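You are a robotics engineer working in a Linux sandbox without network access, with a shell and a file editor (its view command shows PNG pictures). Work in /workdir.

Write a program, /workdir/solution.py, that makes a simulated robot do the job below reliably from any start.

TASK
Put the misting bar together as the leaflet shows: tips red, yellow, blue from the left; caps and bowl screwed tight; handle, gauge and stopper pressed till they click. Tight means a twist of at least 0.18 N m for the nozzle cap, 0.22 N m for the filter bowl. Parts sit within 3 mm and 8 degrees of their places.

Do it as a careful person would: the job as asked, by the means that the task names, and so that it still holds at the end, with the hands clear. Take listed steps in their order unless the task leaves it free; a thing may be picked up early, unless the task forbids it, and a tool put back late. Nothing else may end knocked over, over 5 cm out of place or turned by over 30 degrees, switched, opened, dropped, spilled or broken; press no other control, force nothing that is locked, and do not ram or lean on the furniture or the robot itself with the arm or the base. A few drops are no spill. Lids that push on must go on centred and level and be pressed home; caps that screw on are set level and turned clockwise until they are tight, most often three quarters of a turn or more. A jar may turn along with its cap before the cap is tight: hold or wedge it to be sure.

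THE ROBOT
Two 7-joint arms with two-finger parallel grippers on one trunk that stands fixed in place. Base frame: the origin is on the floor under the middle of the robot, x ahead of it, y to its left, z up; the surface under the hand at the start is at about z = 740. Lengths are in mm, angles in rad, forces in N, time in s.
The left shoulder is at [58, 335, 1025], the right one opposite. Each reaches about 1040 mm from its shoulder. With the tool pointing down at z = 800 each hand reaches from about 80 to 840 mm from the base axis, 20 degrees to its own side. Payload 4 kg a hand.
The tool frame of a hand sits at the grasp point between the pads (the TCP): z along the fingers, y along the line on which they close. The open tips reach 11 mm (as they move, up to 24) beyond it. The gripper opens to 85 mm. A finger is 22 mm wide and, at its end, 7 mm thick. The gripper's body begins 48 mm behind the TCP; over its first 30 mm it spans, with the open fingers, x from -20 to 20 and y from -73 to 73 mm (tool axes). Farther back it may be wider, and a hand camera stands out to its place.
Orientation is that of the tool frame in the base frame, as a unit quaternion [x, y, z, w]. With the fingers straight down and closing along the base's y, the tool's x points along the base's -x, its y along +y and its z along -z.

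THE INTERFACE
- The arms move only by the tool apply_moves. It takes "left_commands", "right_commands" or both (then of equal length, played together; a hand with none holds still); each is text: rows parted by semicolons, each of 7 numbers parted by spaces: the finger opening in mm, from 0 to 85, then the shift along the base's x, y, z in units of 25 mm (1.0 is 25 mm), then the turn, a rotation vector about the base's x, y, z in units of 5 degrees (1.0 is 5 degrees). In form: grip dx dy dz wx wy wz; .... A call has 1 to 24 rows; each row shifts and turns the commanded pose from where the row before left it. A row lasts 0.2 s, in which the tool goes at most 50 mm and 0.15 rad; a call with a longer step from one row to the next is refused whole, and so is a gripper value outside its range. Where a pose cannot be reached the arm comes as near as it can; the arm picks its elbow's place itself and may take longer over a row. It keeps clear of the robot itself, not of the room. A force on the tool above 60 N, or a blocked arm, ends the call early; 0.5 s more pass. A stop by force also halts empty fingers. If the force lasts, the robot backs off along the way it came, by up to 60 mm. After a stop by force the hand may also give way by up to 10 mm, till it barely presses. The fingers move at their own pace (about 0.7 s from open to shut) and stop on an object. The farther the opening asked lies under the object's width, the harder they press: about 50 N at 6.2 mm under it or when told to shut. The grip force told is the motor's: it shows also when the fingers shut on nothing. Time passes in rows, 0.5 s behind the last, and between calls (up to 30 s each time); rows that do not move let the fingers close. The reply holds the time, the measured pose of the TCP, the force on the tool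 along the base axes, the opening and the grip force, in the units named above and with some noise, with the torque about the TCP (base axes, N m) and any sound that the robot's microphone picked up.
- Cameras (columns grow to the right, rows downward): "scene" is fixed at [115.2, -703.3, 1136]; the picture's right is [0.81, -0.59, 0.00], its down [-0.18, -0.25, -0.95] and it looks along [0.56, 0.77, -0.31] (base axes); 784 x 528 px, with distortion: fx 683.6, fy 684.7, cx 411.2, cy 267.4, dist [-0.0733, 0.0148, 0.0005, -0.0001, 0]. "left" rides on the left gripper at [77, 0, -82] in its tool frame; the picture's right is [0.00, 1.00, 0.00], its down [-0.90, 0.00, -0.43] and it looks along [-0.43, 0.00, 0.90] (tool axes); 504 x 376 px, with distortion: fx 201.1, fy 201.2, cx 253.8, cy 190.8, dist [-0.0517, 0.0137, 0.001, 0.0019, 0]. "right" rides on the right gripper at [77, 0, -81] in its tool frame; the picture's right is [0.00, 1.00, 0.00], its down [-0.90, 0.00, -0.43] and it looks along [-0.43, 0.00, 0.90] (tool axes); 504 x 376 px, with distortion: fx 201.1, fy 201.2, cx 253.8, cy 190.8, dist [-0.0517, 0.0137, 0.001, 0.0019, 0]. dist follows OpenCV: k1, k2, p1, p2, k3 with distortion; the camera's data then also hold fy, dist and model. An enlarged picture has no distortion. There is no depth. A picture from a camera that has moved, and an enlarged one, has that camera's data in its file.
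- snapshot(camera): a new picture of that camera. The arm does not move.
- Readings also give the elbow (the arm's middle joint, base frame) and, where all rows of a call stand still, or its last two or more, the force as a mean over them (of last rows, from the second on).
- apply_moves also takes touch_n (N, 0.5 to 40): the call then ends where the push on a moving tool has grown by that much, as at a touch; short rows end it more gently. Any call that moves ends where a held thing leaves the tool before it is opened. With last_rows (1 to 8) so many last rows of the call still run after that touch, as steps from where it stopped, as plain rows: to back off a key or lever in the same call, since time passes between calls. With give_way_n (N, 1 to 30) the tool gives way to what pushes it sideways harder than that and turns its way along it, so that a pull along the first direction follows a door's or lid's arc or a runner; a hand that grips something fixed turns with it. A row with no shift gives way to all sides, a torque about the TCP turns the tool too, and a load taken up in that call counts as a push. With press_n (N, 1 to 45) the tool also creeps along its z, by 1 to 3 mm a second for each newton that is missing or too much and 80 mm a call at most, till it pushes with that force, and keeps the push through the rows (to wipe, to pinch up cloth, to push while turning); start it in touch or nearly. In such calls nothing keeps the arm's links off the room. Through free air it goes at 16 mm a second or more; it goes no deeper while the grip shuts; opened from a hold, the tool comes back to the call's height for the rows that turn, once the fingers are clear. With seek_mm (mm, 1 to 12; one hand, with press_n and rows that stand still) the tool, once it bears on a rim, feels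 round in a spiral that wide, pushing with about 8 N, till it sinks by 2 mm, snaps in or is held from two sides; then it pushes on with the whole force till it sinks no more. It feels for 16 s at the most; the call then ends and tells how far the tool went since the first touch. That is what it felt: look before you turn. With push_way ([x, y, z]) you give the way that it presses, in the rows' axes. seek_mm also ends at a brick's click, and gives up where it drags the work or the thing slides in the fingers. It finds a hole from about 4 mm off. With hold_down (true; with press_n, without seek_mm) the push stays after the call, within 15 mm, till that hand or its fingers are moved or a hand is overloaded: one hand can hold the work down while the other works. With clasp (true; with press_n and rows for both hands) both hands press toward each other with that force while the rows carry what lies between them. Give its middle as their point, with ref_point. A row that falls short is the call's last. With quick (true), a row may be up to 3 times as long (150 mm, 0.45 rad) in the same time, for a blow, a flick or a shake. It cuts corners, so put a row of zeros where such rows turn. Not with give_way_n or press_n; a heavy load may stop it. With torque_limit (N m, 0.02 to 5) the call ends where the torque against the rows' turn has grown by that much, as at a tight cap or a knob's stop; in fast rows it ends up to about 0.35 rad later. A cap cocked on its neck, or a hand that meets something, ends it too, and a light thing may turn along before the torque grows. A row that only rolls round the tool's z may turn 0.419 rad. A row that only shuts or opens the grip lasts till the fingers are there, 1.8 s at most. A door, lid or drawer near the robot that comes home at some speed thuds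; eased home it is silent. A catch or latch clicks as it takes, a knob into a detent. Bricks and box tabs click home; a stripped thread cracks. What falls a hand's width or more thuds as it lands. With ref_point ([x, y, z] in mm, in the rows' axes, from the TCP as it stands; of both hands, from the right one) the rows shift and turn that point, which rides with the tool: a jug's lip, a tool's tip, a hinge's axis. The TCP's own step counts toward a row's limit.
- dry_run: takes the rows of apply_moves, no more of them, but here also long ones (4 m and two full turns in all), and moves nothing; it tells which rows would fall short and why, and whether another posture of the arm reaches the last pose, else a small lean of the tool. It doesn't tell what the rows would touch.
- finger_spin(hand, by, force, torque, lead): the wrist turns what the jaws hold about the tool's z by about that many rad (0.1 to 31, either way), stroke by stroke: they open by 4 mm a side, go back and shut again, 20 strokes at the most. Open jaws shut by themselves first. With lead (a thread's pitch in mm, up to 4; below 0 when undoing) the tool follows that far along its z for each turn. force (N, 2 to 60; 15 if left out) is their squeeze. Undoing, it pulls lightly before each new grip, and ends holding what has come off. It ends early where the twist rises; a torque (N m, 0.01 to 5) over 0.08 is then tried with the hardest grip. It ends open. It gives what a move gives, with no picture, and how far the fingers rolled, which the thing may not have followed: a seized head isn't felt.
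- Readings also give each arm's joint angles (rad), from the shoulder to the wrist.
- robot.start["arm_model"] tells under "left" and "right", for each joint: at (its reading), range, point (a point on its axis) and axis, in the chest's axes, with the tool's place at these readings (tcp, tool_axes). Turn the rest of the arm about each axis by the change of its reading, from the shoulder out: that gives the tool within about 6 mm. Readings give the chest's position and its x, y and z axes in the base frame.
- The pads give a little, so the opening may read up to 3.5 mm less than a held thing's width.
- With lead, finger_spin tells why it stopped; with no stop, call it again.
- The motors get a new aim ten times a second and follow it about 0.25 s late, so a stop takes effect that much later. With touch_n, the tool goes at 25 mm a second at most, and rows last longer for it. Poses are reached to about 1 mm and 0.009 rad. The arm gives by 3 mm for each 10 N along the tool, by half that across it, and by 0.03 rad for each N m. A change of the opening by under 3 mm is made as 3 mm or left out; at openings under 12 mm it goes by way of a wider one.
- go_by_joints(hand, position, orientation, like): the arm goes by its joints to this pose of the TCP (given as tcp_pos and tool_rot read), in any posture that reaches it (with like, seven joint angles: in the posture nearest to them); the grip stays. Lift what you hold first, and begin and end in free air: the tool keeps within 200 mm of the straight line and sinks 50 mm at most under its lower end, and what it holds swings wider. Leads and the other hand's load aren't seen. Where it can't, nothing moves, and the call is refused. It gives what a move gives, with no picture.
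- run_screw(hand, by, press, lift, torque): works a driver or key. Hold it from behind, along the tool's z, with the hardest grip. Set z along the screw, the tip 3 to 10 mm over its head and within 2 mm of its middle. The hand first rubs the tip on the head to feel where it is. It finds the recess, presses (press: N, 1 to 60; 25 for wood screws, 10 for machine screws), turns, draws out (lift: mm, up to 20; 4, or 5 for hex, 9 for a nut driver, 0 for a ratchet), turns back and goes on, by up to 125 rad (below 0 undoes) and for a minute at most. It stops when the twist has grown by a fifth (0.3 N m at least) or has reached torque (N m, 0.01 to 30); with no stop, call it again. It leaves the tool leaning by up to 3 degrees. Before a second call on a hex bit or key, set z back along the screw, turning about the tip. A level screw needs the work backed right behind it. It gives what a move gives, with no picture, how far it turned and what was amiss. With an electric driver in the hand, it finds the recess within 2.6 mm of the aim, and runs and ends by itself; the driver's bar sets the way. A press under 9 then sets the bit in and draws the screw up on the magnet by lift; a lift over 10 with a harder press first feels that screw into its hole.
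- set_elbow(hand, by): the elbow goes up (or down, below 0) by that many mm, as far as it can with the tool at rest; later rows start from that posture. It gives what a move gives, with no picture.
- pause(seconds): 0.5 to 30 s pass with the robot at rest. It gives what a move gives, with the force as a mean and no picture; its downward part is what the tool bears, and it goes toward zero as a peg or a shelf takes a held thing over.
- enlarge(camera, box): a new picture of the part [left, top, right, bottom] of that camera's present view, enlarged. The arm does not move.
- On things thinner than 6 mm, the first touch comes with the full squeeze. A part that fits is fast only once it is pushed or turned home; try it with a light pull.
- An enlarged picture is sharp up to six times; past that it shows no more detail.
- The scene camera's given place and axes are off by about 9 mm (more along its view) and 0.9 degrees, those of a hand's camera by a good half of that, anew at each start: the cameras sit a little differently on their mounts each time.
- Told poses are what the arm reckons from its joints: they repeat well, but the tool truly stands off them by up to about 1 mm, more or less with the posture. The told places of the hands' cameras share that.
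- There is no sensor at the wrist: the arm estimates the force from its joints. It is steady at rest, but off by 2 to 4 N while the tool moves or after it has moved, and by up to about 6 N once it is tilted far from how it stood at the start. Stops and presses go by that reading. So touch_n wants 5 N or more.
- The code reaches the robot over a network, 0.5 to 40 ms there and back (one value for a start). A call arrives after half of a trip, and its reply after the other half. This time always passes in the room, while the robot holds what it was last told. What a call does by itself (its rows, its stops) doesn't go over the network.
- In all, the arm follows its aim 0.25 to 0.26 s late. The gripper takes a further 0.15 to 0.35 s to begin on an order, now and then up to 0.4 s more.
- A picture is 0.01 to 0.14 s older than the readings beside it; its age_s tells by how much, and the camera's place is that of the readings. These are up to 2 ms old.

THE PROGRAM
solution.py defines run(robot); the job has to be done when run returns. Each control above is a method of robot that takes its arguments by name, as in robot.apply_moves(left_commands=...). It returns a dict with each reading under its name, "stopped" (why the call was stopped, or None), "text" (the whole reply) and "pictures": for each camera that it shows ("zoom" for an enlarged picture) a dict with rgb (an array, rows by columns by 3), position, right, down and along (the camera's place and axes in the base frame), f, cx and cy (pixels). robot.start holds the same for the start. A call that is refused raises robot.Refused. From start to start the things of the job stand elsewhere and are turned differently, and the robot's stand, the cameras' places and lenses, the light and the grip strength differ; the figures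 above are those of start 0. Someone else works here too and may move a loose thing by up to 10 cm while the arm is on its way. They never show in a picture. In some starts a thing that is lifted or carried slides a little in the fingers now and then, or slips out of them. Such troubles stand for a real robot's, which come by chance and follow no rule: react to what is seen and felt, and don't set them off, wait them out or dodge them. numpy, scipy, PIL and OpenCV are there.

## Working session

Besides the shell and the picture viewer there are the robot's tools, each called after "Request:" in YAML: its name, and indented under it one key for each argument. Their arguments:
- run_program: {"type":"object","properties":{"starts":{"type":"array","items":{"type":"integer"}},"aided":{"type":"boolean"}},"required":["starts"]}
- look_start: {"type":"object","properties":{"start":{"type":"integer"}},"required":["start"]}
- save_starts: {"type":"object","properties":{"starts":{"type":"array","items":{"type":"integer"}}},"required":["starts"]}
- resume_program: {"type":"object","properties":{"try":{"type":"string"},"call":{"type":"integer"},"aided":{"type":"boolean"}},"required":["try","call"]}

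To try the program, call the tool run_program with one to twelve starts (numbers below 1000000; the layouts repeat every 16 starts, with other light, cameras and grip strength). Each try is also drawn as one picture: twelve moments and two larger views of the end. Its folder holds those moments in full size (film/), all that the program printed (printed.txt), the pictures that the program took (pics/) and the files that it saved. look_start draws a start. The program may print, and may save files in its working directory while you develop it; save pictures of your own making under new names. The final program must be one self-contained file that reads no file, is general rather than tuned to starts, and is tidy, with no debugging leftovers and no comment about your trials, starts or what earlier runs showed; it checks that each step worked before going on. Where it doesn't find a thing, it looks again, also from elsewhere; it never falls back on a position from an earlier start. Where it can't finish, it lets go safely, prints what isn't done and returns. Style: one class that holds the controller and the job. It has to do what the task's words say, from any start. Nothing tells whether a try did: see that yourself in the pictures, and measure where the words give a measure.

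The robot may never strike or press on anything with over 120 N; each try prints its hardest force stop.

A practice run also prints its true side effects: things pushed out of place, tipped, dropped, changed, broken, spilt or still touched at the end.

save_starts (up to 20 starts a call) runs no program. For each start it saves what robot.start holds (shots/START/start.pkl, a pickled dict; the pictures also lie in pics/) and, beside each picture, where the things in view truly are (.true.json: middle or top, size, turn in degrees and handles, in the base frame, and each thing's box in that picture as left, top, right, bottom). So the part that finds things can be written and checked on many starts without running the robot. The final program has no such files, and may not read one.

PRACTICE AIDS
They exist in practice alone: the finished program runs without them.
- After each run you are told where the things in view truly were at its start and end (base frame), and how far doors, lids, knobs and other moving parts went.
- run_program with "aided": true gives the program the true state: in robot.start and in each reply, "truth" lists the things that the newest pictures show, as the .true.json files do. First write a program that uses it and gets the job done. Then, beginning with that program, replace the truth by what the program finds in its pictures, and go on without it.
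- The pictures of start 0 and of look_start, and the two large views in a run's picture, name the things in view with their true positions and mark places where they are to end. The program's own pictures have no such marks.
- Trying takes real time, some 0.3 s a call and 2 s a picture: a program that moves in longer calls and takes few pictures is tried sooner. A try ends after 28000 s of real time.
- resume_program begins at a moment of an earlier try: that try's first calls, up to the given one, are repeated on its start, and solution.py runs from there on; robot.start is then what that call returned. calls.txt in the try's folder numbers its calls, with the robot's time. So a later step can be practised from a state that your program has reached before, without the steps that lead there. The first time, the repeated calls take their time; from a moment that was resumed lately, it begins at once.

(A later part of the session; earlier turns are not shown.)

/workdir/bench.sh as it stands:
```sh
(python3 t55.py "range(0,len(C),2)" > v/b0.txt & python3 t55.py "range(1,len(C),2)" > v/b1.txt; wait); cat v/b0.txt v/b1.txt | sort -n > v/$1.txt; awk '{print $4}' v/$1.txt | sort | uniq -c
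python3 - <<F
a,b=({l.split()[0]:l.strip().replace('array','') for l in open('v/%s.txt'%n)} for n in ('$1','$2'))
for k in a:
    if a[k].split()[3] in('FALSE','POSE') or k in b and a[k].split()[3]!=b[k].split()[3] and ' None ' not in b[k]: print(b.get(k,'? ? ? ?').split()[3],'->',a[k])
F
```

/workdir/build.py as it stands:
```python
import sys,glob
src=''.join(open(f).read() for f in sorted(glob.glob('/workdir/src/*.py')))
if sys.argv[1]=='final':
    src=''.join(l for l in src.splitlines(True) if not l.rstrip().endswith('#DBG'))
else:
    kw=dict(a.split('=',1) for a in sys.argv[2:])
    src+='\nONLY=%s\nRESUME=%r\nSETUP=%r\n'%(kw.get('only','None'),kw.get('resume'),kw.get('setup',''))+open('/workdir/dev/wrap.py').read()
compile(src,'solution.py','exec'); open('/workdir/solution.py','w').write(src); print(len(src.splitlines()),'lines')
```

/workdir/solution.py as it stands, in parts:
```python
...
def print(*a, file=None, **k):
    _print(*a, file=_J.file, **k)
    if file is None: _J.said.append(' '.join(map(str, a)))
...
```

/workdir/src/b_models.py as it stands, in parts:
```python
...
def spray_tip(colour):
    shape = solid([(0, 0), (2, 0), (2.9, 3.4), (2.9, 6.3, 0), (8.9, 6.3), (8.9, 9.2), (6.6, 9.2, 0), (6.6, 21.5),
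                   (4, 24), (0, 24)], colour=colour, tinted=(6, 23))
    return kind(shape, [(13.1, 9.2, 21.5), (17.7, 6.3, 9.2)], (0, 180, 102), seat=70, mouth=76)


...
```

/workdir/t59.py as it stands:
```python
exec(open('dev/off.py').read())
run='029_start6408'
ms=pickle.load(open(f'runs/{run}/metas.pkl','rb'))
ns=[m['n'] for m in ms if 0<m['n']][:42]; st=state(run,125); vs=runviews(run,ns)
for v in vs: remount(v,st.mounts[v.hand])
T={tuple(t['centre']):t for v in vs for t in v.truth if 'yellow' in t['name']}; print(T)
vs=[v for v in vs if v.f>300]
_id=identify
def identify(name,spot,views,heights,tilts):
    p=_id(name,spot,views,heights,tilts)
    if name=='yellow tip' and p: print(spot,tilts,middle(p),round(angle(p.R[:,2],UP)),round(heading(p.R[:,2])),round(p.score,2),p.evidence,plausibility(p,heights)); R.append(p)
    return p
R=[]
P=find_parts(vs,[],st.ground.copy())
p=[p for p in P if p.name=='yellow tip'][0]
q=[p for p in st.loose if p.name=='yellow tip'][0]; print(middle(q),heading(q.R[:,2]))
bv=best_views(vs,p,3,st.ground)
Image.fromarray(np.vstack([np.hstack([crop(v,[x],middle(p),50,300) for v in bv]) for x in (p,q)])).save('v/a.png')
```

```bash
cd /workdir && cat src/e_planning.py
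```

```text
# ---------------------------------------------------------------- planning

BEARINGS = np.arange(0, 360, 15)
TURNS_ABOUT = pose(yawed(BEARINGS), np.zeros(3))
CAMERA = np.array([77.0, 0.0, -81.0])
SHOULDERS = {hand: np.array([58.0, 335.0 * side, 1025.0]) for hand, side in SIDES.items()}
PARKING = {hand: pose(yawed(60 * side) @ DOWN, [330, 430 * side, 1080]) for hand, side in SIDES.items()}
WRIST = 309.5  # how far the wrist lies behind the TCP
OPEN_BY, SQUEEZE, HOVER = 9.0, 4.0, 45.0
RING_RADIUS, RING_TILT = 20.3, 22.0
# A grip has the width that it holds, the openings for coming near, holding and letting go, and the depth
# by which the fingers feel on for what the part lies on.
BY_THE_WALL = Record(width=7.7, near=13.0, tight=0.0, loose=16.0, beyond=4.5)
FROM_INSIDE = Record(width=17.8, near=4.0, tight=22.0, loose=14.0, beyond=3.0)


def posture(hand, tool):
    """The arm's reach to the wrist, the wrist's bend and the hand's roll (0 to 360), with the elbow up and out."""
    way = tool.t - WRIST * tool.R[..., 2] - SHOULDERS[hand]
    reach = np.linalg.norm(way, axis=-1, keepdims=True)
    along = np.minimum((421 ** 2 - 314 ** 2 + reach ** 2) / (2 * reach), 420)
    up = unit(UP - way * way[..., 2:] / reach ** 2)
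    out = 0.87 * up + 0.5 * SIDES[hand] * np.cross(up, way / reach)
    back = (unit((along / reach - 1) * way + np.sqrt(421 ** 2 - along ** 2) * out)[..., None] * tool.R).sum(-2)
    return reach[..., 0], angle(back, -UP), -SIDES[hand] * heading(back) % 360


def strain(hand, tool):
    """A cost that grows toward the limits of the arm and is infinite past them."""
    reach, bend, roll = posture(hand, tool)
    across = -SIDES[hand] * (tool.t - WRIST * tool.R[..., 2])[..., 1]
    slant = angle(tool.R[..., 2], -UP)
    excess = np.stack([(reach - 670) / 60, (360 - reach) / 70, (bend - 92) / 24, (35 - bend) / 36,
                       (np.abs(roll - 180) - 130) / 42, (across - 50) / 400, (slant - 60) / 45]).clip(0)
    return np.where(excess.max(0) > 1, np.inf, 3 * (excess ** 2).sum(0) + (slant / 60) ** 2)


def margins(heights):
    """A height map grown by 1, 3, 6, 10 and 22 mm."""
    maps = [grown(heights, 1)]
    for radius in (2, 3, 4):
        maps.append(grown(maps[-1], radius))
    return maps + [cv2.dilate(maps[-1], np.ones((25, 25), np.uint8))]


def headroom(R, t, points, maps):
    """For each map and pose, the least height of the points over the map."""
    world = points.astype(np.float32) @ np.swapaxes(R, 1, 2).astype(np.float32) + t[:, None].astype(np.float32)
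    index = np.ravel_multi_index(cells(world), MAP_SIZE)
    return np.array([(world[..., 2] - heights.take(index)).min(1) for heights in maps])


def crowding(tool, openings, maps, worth):
    """A cost for each pose that grows as the gripper nears the mapped things; infinite where it would touch."""
    R, t = tool.R.reshape(-1, 3, 3), tool.t.reshape(-1, 3)
    cost = np.where(np.ravel(worth), 0.0, np.inf)
    fingers = finger_points(*openings)
    tests = ((fingers[::23], maps[:1], [0.3], [np.inf]), (BODY_POINTS, maps[2:], [4, 8, 18], [np.inf, 1.5, 0.7]),
             (fingers, maps[:4], [0.3, 0.6, 0.9, 1.4], [np.inf, 2.5, 1.0, 0.3]))
    for points, levels, needed, costs in tests:
        alive = np.flatnonzero(np.isfinite(cost))
        for first in range(0, len(alive), 200):
            some = alive[first:first + 200]
            cost[some] += np.where(headroom(R[some], t[some], points, levels).T < needed, costs, 0).sum(1)
    return cost.reshape(np.shape(worth))


def pad_places(shape, width, R, line):
    """Places of the tool, turned by R, at which its pads cover the line and nothing else of it meets the shape."""
    tip, depths, places = tip_reach(width), np.arange(-14.0, 22, 0.8), []
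    gripper = Record(boxes=np.concatenate([finger_boxes(width + 1.2), BODY_BOXES[:1]]) + [(-1, 1), (0, 0), (-1, 1)],
                     section=None)
    for side in (0, -3.5, 3.5, -6.5, 6.5, -9, 9):
        t = line.mean(0) - np.c_[side + 0 * depths, 0 * depths, tip - depths] @ R.T
        under = (line - t[:, None]) @ R
        covered = (np.abs(under[..., 0]) < 10.2) & (under[..., 2] < tip - 0.8)
        overlap, past = covered.sum(1), tip - np.where(covered, under[..., 2], tip).min(1)
        costs = 2.5 * (1 - np.minimum(overlap / min(len(line), 16), 1)) + 0.06 * abs(side) + 0.3 * (past < 4.5)
        good = np.flatnonzero((overlap >= 6) & (past > 2.6))
        good = good[~inside(gripper, (shape.few[:400] - t[good, None]) @ R).any(1)]
        if len(good):
            best = good[costs[good].argmin()]
            places += [(R, t[k], costs[k]) for k in {good[0], good[(good < best).sum() // 2], best}]
    return places


@lru_cache(None)
def grasps(name):
    """Each grip of a part with the tool's poses for it in the part's frame, by way and bearing, and their costs."""
    model, flips = KINDS[name], yawed([0, 180]) @ DOWN
    shape, lines = model.shape, []
    if name == "ring":
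        over_middle = pose(DOWN[None, None], [[[0, 0, tip_reach(FROM_INSIDE.width) + 1.5]]])
        return [(FROM_INSIDE, compose(TURNS_ABOUT, over_middle), np.zeros((1, len(BEARINGS))))]
    for width, low, high, *bearing in model.grips:
        turns = (yawed(sum(bearing)) @ tilted(np.arange(0, 181, 15))[:, None] @ flips).reshape(-1, 3, 3)
        lines.append((width, turns, np.outer(steps(low, high, min(1, (high - low) / 7)), UP), 1.5 * len(lines)))
    if model.round and shape.bounds[2, 1] < 60:
        by_its_ends = shape.middle + np.outer(np.linspace(-1, 1, 6), [0, 1, 0])
        lines.append((shape.bounds[2, 1], turn([np.pi / 2, 0, 0]) @ flips, by_its_ends, 2.5))
    result = []
    for width, turns, line, cost in lines:
        ways = [place for R in turns for place in pad_places(shape, width, R, line)]
        R, t, costs = (np.array(column)[:, None] for column in zip(*ways))
        grip = Record(width=width, near=width + OPEN_BY, tight=width - SQUEEZE, loose=width + OPEN_BY, beyond=0.0)
        allowed = np.where(model.round | (BEARINGS % 180 == 0), cost, np.inf)
        result.append((grip, compose(TURNS_ABOUT, pose(R, t)), costs + allowed))
    return result


@lru_cache(None)
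def ring_pinches():
    """The ring's grasps by its wall; it swings in the fingers unless they stand about square to it."""
    lean, pitch, flip, by_corner = lattice([-13, 0, 3, 5, 8, 13, 20], [-20, 0, 20], [90, -90], [0, 1]).T
    R = (tilted(lean) @ yawed(flip) @ tilted(pitch) @ DOWN)[:, None]
    holds = pose(R, [RING_RADIUS, 0, 2] + (1 - tip_reach(BY_THE_WALL.width)) * R[..., 2]
                 + (8 * by_corner * np.sign(pitch))[:, None, None] * R[..., 0])
    costs = (lean / 16) ** 2 + (pitch / 20) ** 2 + 4 * by_corner
    return [(BY_THE_WALL, compose(TURNS_ABOUT, holds), np.tile(costs[:, None], len(BEARINGS)))]


def askew(tool):
    """A cost where one finger stands higher than the other."""
    return np.where(np.abs(tool.R[..., 2, 1]) > 0.45, np.inf, 3 * np.abs(tool.R[..., 2, 1]))


def poor_sight(tool):
    """A cost where the camera would see what the hand holds from too low."""
    return 3 * (np.maximum(angle(tool.R @ CAMERA, UP) - 50, 0) / 30) ** 2


def pose_costs(tool, openings, maps, extra):
    """For each hand, the cost of each of these poses of the tool."""
    strains = {hand: strain(hand, tool) + extra for hand in HANDS}
    near = crowding(tool, openings, maps, np.isfinite(np.minimum(*strains.values())))
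    return {hand: cost + near for hand, cost in strains.items()}


def visits(tools, opening, maps, extra=0.0):
    """Ways that lead to one of these poses of the tool, cheapest first."""
    costs = pose_costs(tools, [opening], maps, extra)
    return sorted((Record(cost=costs[hand][k], hand=hand, take=pose(tools.R[k], tools.t[k]), put=None)
                   for hand in HANDS for k in np.flatnonzero(np.isfinite(costs[hand]))), key=lambda way: way.cost)


def transfers(part, targets, maps, grips=None):
    """Ways to take a part to one of the targets, cheapest first."""
    ways = []
    for grip, holds, costs in grips or grasps(part.name):
        take = compose(part, holds)
        taking = pose_costs(take, [grip.near], maps, costs + askew(take))
        usable = np.isfinite(np.minimum(*taking.values())).any(1, keepdims=True)
        for target in targets:
            put = compose(target, holds)
            turns = np.where((BEARINGS[:, None] - BEARINGS) % target.symmetry == 0, 0, np.inf)
            putting = pose_costs(put, [max(grip.loose, grip.width), grip.width], maps,
                                 np.where(usable, askew(put) + poor_sight(put) + target.cost, np.inf))
            for hand in HANDS:
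                roll = np.abs(posture(hand, take)[2][:, :, None] - posture(hand, put)[2][:, None]) / 300
                total = taking[hand][:, :, None] + putting[hand][:, None] + turns + roll
                ends, total = total.argmin(2), total.min(2)
                for way, start in zip(*np.unravel_index(np.argsort(total, None)[:150], total.shape)):
                    if np.isfinite(total[way, start]):
                        ways.append(Record(cost=total[way, start], hand=hand, grip=grip, target=target,
                                           take=pose(take.R[way, start], take.t[way, start]),
                                           put=pose(put.R[way, ends[way, start]], put.t[way, ends[way, start]])))
    return sorted(ways, key=lambda way: way.cost)


def cheapest(ways):
    return min((way.cost for way in ways), default=np.inf)


def alike(a, b):
    """Whether two ways ask nearly the same of the arm."""
    return all(apart(p, q) < 45 for p, q in ((a.take, b.take), (a.put, b.put)) if p and q)


def between(a, b, count):
    """Poses in equal steps from a, which is left out, to b."""
    share = np.arange(1, count + 1)[:, None] / count
    return pose(turn(share * twist(b.R @ a.R.T)) @ a.R, a.t + share * (b.t - a.t))


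def swing_and_yaw(R):
    swing = unit(np.cross(-UP, R[:, 2])) * np.radians(angle(-UP, R[:, 2]))
    return swing, heading(turn(-swing) @ -R[:, 0])


def raised(hand, tool, level):
    """The tool lifted to a level, and drawn in as far as the arm would be overstretched there."""
    high = shifted(tool, max(level - tool.t[2], 0) * UP)
    excess = max(posture(hand, high)[0] - max(posture(hand, tool)[0] - 1, 715), 0) * (level > tool.t[2])
    return shifted(high, 1.1 * excess * unit((SHOULDERS[hand] - tool.t) * [1, 1, 0]))


def route(hand, start, goal, roll, points, heights, other_way=False):
    """Poses from start to goal: up, across with the points clear of the map, and down.

    The hand turns the way that keeps its roll within range, or else the other way round.
    """
    (swing, yaw), (last_swing, last_yaw) = swing_and_yaw(start.R), swing_and_yaw(goal.R)

    def crossing(spin, level, count):
        share = np.linspace(0, 1, count + 1)
        ends = raised(hand, start, level).t, raised(hand, goal, level).t
        return pose(turn(swing + np.outer(share, last_swing - swing)) @ yawed(yaw + share * spin) @ DOWN,
                    ends[0] + np.outer(share, ends[1] - ends[0]))

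    spin = wrapped(last_yaw - yaw)
    rolls = np.unwrap(np.r_[roll, posture(hand, crossing(spin, 900, 24))[2]], period=360)
    spin += 360 * SIDES[hand] * np.floor(rolls[-1] / 360)
    if other_way:
        spin -= 360 * np.sign(spin)
    for level in (0, 840, 870, 900, 940, 980, 1030, 1080, 1130):
        path = crossing(spin, level, 60)
        if headroom(path.R, path.t, points, [heights]).min() > 14:
            break
    path = crossing(spin, level, int(abs(spin) / 60 + np.linalg.norm(last_swing - swing) + 1))
    return [pose(R, t) for R, t in zip(path.R, path.t)] + [goal]


def row(opening, a, b):
    """The row of a move that takes the tool from pose a to pose b."""
    numbers = np.r_[opening, (b.t - a.t) / 25, np.degrees(twist(b.R @ a.R.T)) / 5]
    return " ".join(f"{number:.4f}" for number in numbers)


def short_steps(start, path, stride):
    """The path cut into steps that a row can take."""
    poses = [start]
    for goal in path:
        spin = twist(goal.R @ poses[-1].R.T)
        length = np.linalg.norm(goal.t - poses[-1].t)
        fine = between(poses[-1], goal, int(np.ceil(max(length / stride, np.linalg.norm(spin) / 0.145, 0.1))))
        if length > 0.05 or np.linalg.norm(spin) > 0.001:
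            poses += [pose(R, t) for R, t in zip(fine.R, fine.t)]
    return poses


def vantage(point, R, distance):
    """The pose of the tool, turned by R, from which its camera sees a point well clear of the fingers."""
    return pose(R, point - R @ (CAMERA + distance * unit([-0.36, 0, 1])))


def vantages(point, distance, maps, earlier):
    """Ways to a clear view of a point that is unlike the earlier views."""
    swings = [np.zeros(3)] + [np.radians(slant) * yawed(way)[:, 0]
                              for slant in (18, 36, 54) for way in range(0, 360, 30)]
    tools = vantage(point, (turn(swings)[:, None] @ yawed(BEARINGS[::2]) @ DOWN).reshape(-1, 3, 3), distance)
    ways = unit(tools.t + tools.R @ CAMERA - point)
    lines = point + ways[:, None] * SIGHT_STEPS[8:]
    hidden = (lines[..., 2] < maps[1][cells(lines)] + 5).any(1)
    alike = sum(np.exp(-(angle(ways, view.eye - point) / 30) ** 2) for view in earlier)
    return visits(tools, 85, maps, 4 * hidden + 4 * alike + (angle(ways, UP) / 50) ** 2)


def free_spot(heights):
    """A place on the open table that both hands reach well."""
    room = cv2.distanceTransform((heights < TABLE + 1).astype(np.uint8), cv2.DIST_L2, 3)
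    spots = lattice(np.arange(400.0, 640, 10), np.arange(-300.0, 301, 10), [TABLE])
    return spots[(np.minimum(room[cells(spots)], 85) - np.linalg.norm(spots[:, :2] - [500, 0], axis=1) / 7).argmax()]


def as_target(thing, entry=0.0, base=None, cost=0.0):
    """A pose to put a part in: entry is how far it slides into its place, base the thing that takes it."""
    symmetry = BEARINGS[1] if KINDS[thing.name].round and not base else KINDS[thing.name].symmetry
    return Record(**{**vars(thing), "entry": entry, "base": base, "cost": cost, "symmetry": symmetry})


def seat_of(bar, name, place):
    model, base = KINDS[name], station(bar, place)
    seat = make(name, model.shape, bar.R @ yawed(90 * (name == "handle")), base.t + model.seat * UP)
    return as_target(seat, model.mouth - model.seat, base)


def aim_at(seat):
    """Where a part is let go of: the ring drops from the top of the thread, the others are set right in."""
    return as_target(shifted(seat, seat.entry * UP), 0.0, seat.base) if seat.name == "ring" else seat


def lay_bys(name, heights):
    """Poses in which a part can be put down on the open table."""
    model, spot = KINDS[name], free_spot(heights)
    lying = [tilt for tilt in model.rests if 45 < tilt < 135][:1]
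    turns = [yawed(yaw) @ tilted(tilt) for tilt in [0] + lying
             for yaw in ((180, 135, 225, 90, 270) if tilt or not model.round else (0,))]
    return [as_target(resting(name, R, spot, TABLE), cost=2.0 + 2 * (R[2, 2] > 0.9) * len(lying)) for R in turns]


def tumbles(part, heights):
    """Poses just over the open table that turn an overturned part well toward upright; it settles when let go."""
    tilt, spot = angle(part.R[:, 2], UP), free_spot(heights)
    return [as_target(resting(part.name, yawed(yaw) @ tilted(max(tilt - by, 0)), spot, TABLE + 9), cost=-by / 8)
            for by in (105, 90, 75) for yaw in range(0, 360, 45) if tilt > 80]


def detours(part, seat, maps):
    """Ways to put a part down so that it can be taken afresh; their costs include the way on to the seat."""
    stops = lay_bys(part.name, maps[0])
    for stop in stops:
        stop.cost += cheapest(transfers(stop, [seat], maps))
    return (transfers(part, [stop for stop in stops if np.isfinite(stop.cost)], maps)
            or transfers(part, tumbles(part, maps[0]), maps))


def rough_holds(part, maps, pitch=5):
    """Ways to get the fingers round a part at any bearing, which leave it to settle between them as they close."""
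    ways, points = [], placed(part, part.shape.few)
    lean, side, depth = lattice(np.arange(-45, 46, 15), np.linspace(-8.5, 8.5, 7), [2.5, 4.5, 7, 12]).T
    for R in yawed(np.arange(0, 360, pitch)):
        across = points @ R[:, 1]
        centre = middle(part) + (across.min() + np.ptp(across) / 2 - middle(part) @ R[:, 1]) * R[:, 1]
        opening = np.ptp(across) + OPEN_BY
        if opening <= 85:
            grip = Record(width=None, near=opening, tight=0.0, loose=min(opening + 6, 85), beyond=0.0)
            turns = R @ tilted(lean) @ DOWN
            tools = pose(turns, centre - (turns @ np.c_[side, 0 * side, tip_reach(opening) - depth][..., None])[..., 0])
            aslant = abs(np.sin(2 * np.radians(angle(R[:, 1], part.R[:, 2]))))
            for way in visits(tools, opening, maps, 2 * aslant + (side / 7) ** 2 + 5 / depth):
                ways.append(Record(grip=grip, **vars(way)))
    return sorted(ways, key=lambda way: way.cost)


def rakes(part, maps):
    """Ways to draw a part along with the closed fingers, best to where they can then get round it."""
    ways, points, centre = [], placed(part, part.shape.few), middle(part)
    top, tips = points[:, 2].max(), box_skin(np.array([(-11, 11), (-7, 7), (tip_reach(0) - 9, tip_reach(0))]), 1.5)
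    surface = stamp(np.full(MAP_SIZE, points[:, 2].min() + 3, np.float32), [part])
    turns = np.array([turn(np.radians(lean)) @ yawed(yaw) @ DOWN for yaw in range(0, 360, 90)
                      for lean in lattice([-30, -15, 0, 15, 30], [0, 15, 30], [0])])
    for R in yawed(np.arange(0, 360, 7.5)):
        track = points + np.arange(0, 42, 2)[:, None, None] * R[:, 0]
        buried = (maps[0][cells(track)] > track[..., 2] + 1).mean(1)
        length = 2 * np.argmax(np.r_[buried > buried[0] + 0.06, True]) - 2
        if length < 10:
            continue
        stroke, rear = length * R[:, 0], ((centre - points) @ R[:, 0]).max()
        onward = min(cheapest(rough_holds(shifted(part, stroke), maps, 15)), 12 + stroke[0] / 8) - length / 20
        spots = np.r_[centre[:2], top] + lattice(-np.linspace(5, rear + 13, 5), [-9, -5, 0, 5, 9], [0]) @ R.T
        tools = pose(np.tile(R @ turns, (len(spots), 1, 1)), np.repeat(spots, len(turns), 0))
        tools.t -= tip_reach(0) * tools.R[..., 2]
        drop = headroom(tools.R, tools.t, tips, [surface])[0]
        tools.t[:, 2] -= drop
        extra = onward + 3 * np.exp(-drop / 5) + np.abs((tools.t - centre) @ R[:, 1]) / 8
        for share in (0.35, 0.7, 1):
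            extra += crowding(shifted(tools, share * stroke), [0], maps, np.isfinite(extra)) / 3
        for way in visits(tools, 0, maps, extra)[:20]:
            ways.append(Record(**{**vars(way), "take": shifted(way.take, -2 * UP), "stroke": stroke}))
    return sorted(ways, key=lambda way: way.cost)


def landing(tool, load, target):
    """The pose of the tool, nearest to the given one, that puts its load in the target pose."""
    R, symmetry = tool.R @ load.R, target.symmetry
    R = turn(unit(np.cross(R[:, 2], target.R[:, 2])) * np.radians(angle(R[:, 2], target.R[:, 2]))) @ R
    spin = heading(R[:, 0] @ target.R)
    return compose(pose(target.R @ yawed(round(spin / symmetry) * symmetry), target.t), inverse(load))


def hover(tool, part=None, entry=0.0):
    """The pose over the tool's at which the fingers, or the foot of their load, are well clear of a part's place."""
    top = placed(part, part.shape.few)[:, 2].max() if part else 0
    return shifted(tool, max(HOVER + entry, top + 45 - tool.t[2]) * UP)


def is_level(ring):
    return abs(ring.R[2, 2]) > 0.98


def is_on_post(ring):
    return is_level(ring) and TABLE + 32 < middle(ring)[2] < TABLE + 40


def ring_stops(ring, seat, maps):
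    """Level places near the ring, on a tray or the table, from which it can be taken on to its seat."""
    spots, patch, stops = ring.t + flat_shifts(330, 6), flat_shifts(30, 7.5), []
    ground = maps[0][cells(spots[:, None] + patch[np.linalg.norm(patch, axis=1) < 31])]
    spots[:, 2] = ground.max(1)
    tools = {hand: pose(np.tile(PARKING[hand].R, (len(spots), 1, 1)), spots + 25 * UP) for hand in HANDS}
    costs = np.minimum(*(strain(hand, tools[hand]) for hand in HANDS)) + np.linalg.norm(spots - ring.t, axis=1) / 40
    costs[(np.ptp(ground, axis=1) > 1.5) | (spots[:, 2] > TABLE + 25) | (spots[:, 0] < 400)] = np.inf
    while len(stops) < 8 and np.isfinite(costs.min()):
        flat = make("ring", ring.shape, np.eye(3), spots[costs.argmin()])
        onward = cheapest(transfers(flat, [aim_at(seat)], maps))
        stops.append(as_target(shifted(flat, 4 * UP), cost=costs.min() + onward))
        costs[np.linalg.norm(spots - flat.t, axis=1) < 35 + 10 * len(stops)] = np.inf
    return sorted(stops, key=lambda stop: stop.cost)[:3]


def ring_presses(ring, seat, maps):
    """Ways to press one side of the ring off its post with the closed fingers, so that the other can be pinched."""
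    ways, slants, stops = [], np.arange(-18, 25, 6.0), ring_stops(ring, seat, maps)
    for bearing in BEARINGS:
        tipped = make("ring", ring.shape, yawed(bearing + 180) @ tilted(-RING_TILT),
                      ring.t + yawed(bearing) @ [4, 0, -1.8])
        onward = min(cheapest(transfers(tipped, stops, maps, ring_pinches())), 30)
        R = yawed(bearing) @ tilted(-slants)
        tips = ring.t + yawed(bearing) @ [22.5, 0, 3.5] + 11 * R[:, :, 0] + tip_reach(0) * R[:, :, 2]
        for flip in yawed([0, 180]):
            for way in visits(pose(R @ flip @ DOWN, tips), 0, maps, onward + ((slants - 9) / 25) ** 2):
                way.take, way.outcome = shifted(way.take, -7 * UP), tipped
                ways.append(way)
    return sorted(ways, key=lambda way: way.cost)


STEPS = ([("strainer", f"nozzle {k}") for k in (1, 2, 3)]
         + [("red tip", "nozzle 1"), ("yellow tip", "nozzle 2"), ("blue tip", "nozzle 3")]
         + [("cap", f"nozzle {k}") for k in (1, 2, 3)]
         + [("ring", "filter"), ("cartridge", "filter"), ("bowl", "filter")]
         + [("handle", "valve"), ("gauge", "gauge"), ("stopper", "drain")])
# The least twist of the screwed parts in N m, and the opening at which the pads slip at about twice that.
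THREADS = {"cap": (0.18, 0.0), "bowl": (0.22, 41.0)}
THREAD_DEPTH, THREAD_TURN = 6.0, 1100.0
# The height over their foot at which the parts that click in are pressed.
CLICKS = {"handle": 15.3, "gauge": 42.0, "stopper": 32.0}
FASTENED = (*THREADS, *CLICKS)
```

```bash
cd /workdir && sed -i 's/(0, 180, 102), seat=70/(0, 180, 102, 42), seat=70/' src/b_models.py && python3 t59.py | tail -6 && cp v/new.txt v/prev.txt && timeout 560 bash bench.sh new2 prev
```

```text
[473. -60.] (0,) [472.42 -54.34 752.14] 1 164 0.46 3.0 1.0
[488.  -6.] (0,) [489.29  -2.15 751.88] 1 140 0.44 3.0 1.0
[ 620. -129.] (180, 102, 42) [ 619.1  -130.16  750.14] 42 22 0.72 3.0 1.0
[ 980. -666.] (180, 102, 42) [ 984.56 -671.3   748.5 ] 102 125 0.29 1.0 1.0
[ 227. -609.] (180, 102, 42) [ 219.97 -611.08  750.23] 42 43 0.23 1.0 1.0
[ 619.14 -130.09  749.97] 22.261582342984756
     25 FALSE
     28 MISS
    136 OK
      2 POSE
      1 none
FALSE -> 3 6400 redtip FALSE ([652.0, 50.0, 748.0], 102) (([795., 245., 744.]), 59, 0.55) 3s
FALSE -> 10 6400 handle FALSE None (([645., 188., 749.]), 1, 0.66) 1s
FALSE -> 11 6400 gauge FALSE None (([468., 175., 761.]), 180, 0.76) 11s
FALSE -> 19 6403 cap FALSE ([615.0, -159.0, 892.0], 179) (([ 640., -373.,  752.]), 1, 0.69) 1s
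FALSE -> 32 6405 cap FALSE ([661.0, 88.0, 752.0], 180) (([ 658., -125.,  769.]), 29, 0.57) 4s
none -> 35 6405 cartridge FALSE None (([460., 236., 753.]), 89, 0.68) 10s
FALSE -> 36 6405 bowl FALSE ([568.0, 211.0, 838.0], 0) (([648., 397., 764.]), 92, 0.74) 3s
FALSE -> 43 6408 cap FALSE None (([314.,  39., 752.]), 179, 0.78) 2s
FALSE -> 44 6408 cap FALSE None (([431., -17., 753.]), 1, 0.61) 4s
FALSE -> 45 6408 ring FALSE None (([471., 154., 742.]), 0, 0.78) 0s
FALSE -> 47 6408 gauge FALSE None (([635.,  20., 761.]), 0, 0.88) 9s
FALSE -> 48 6408 stopper FALSE None (([ 607., -335.,  747.]), 90, 0.88) 0s
FALSE -> 56 6412 handle FALSE None (([533.,  23., 749.]), 1, 0.89) 1s
FALSE -> 57 6412 stopper FALSE None (([ 670., -234.,  747.]), 90, 0.84) 1s
FALSE -> 67 6414 ring FALSE ([540.0, 347.0, 856.0], 180) (([466., 285., 742.]), 0, 0.78) 0s
FALSE -> 78 8001 cap FALSE ([-130.0, -461.0, 16.0], 90) (([ 786., -260.,  756.]), 28, 0.57) 8s
FALSE -> 81 8001 cartridge FALSE None (([540.,  66., 753.]), 91, 0.68) 15s
FALSE -> 82 8001 bowl FALSE ([621.0, 155.0, 838.0], 0) (([890., 182., 765.]), 92, 0.79) 8s
FALSE -> 86 8002 strainer FALSE ([381.0, -146.0, 747.0], 79) (([ 726., -306.,  770.]), 78, 0.56) 3s
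POSE -> 90 8002 bluetip POSE ([604.0, -289.0, 757.0], 80) (([ 605., -289.,  751.]), 42, 0.64) 2s
FALSE -> 110 8004 bowl FALSE None (([548., 315., 764.]), 91, 0.81) 4s
FALSE -> 111 8004 handle FALSE None (([591., 139., 749.]), 92, 0.72) 2s
FALSE -> 112 8004 gauge FALSE None (([417.,  46., 761.]), 179, 0.82) 7s
FALSE -> 113 8004 stopper FALSE None (([ 399., -172.,  748.]), 90, 0.87) 3s
MISS -> 127 8006 gauge OK ([828.0, -29.0, 761.0], 180) (([828., -29., 761.]), 177, 0.79) 9s
POSE -> 129 8007 strainer POSE ([830.0, -85.0, 747.0], 79) (([835., -92., 747.]), 78, 0.69) 1s
MISS -> 149 8009 bowl OK ([839.0, 326.0, 764.0], 92) (([839., 325., 764.]), 91, 0.58) 14s
FALSE -> 174 8011 cap FALSE ([663.0, 194.0, 756.0], 90) (([627.,   6., 756.]), 30, 0.59) 5s
MISS -> 177 8011 cartridge OK ([515.0, 280.0, 761.0], 74) (([515., 280., 760.]), 106, 0.61) 6s
MISS -> 190 8013 cartridge FALSE ([617.0, 329.0, 837.0], 0) (([521., 332., 753.]), 91, 0.67) 10s
MISS -> 193 8013 gauge OK ([879.0, 138.0, 755.0], 55) (([878., 139., 756.]), 56, 0.92) 3s
```

```bash
cd /workdir && python3 build.py final && python3 /tmp/unused.py; awk 'length>120' solution.py; grep -n "log(\|DBG\|open(\|truth" solution.py; wc -l solution.py; python3 -c "
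import time; t=time.time(); import solution; print(time.time()-t)"; sed -n 1,30p solution.py; free -m; df -h /workdir | tail -1; du -sh runs
```

```text
1999 lines
unused top []
MistingBarJob unused methods ['__init__']
unused fields []
1999 solution.py
0.5126032829284668
"""Puts the misting bar together: finds the parts with the hand cameras and fits them in the leaflet's order.

Lengths are in mm, angles in degrees unless they are joint angles, and all poses are in the base frame.
"""
from contextlib import suppress
from functools import lru_cache
from types import SimpleNamespace as Record

import cv2
import numpy as np
from scipy.optimize import least_squares
from scipy.spatial.transform import Rotation

HANDS = ("left", "right")
SIDES = {"left": 1, "right": -1}
TABLE = 740.0
UP = np.array([0.0, 0.0, 1.0])
DOWN = np.diag([-1.0, 1.0, -1.0])
MAP_ORIGIN, MAP_SIZE = np.array([100.0, -850.0]), (1200, 1750)


# ---------------------------------------------------------------- geometry

def unit(v):
    v = np.asarray(v, float)
    return v / np.maximum(np.linalg.norm(v, axis=-1, keepdims=True), 1e-12)


def turn(vector):
    return Rotation.from_rotvec(vector).as_matrix()
               total        used        free      shared  buff/cache   available
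Mem:            3984         453        2758          13        1048        3531
Swap:              0           0           0
/dev/vda        252G  7.6G   74G  10% /
6.1G	runs
```

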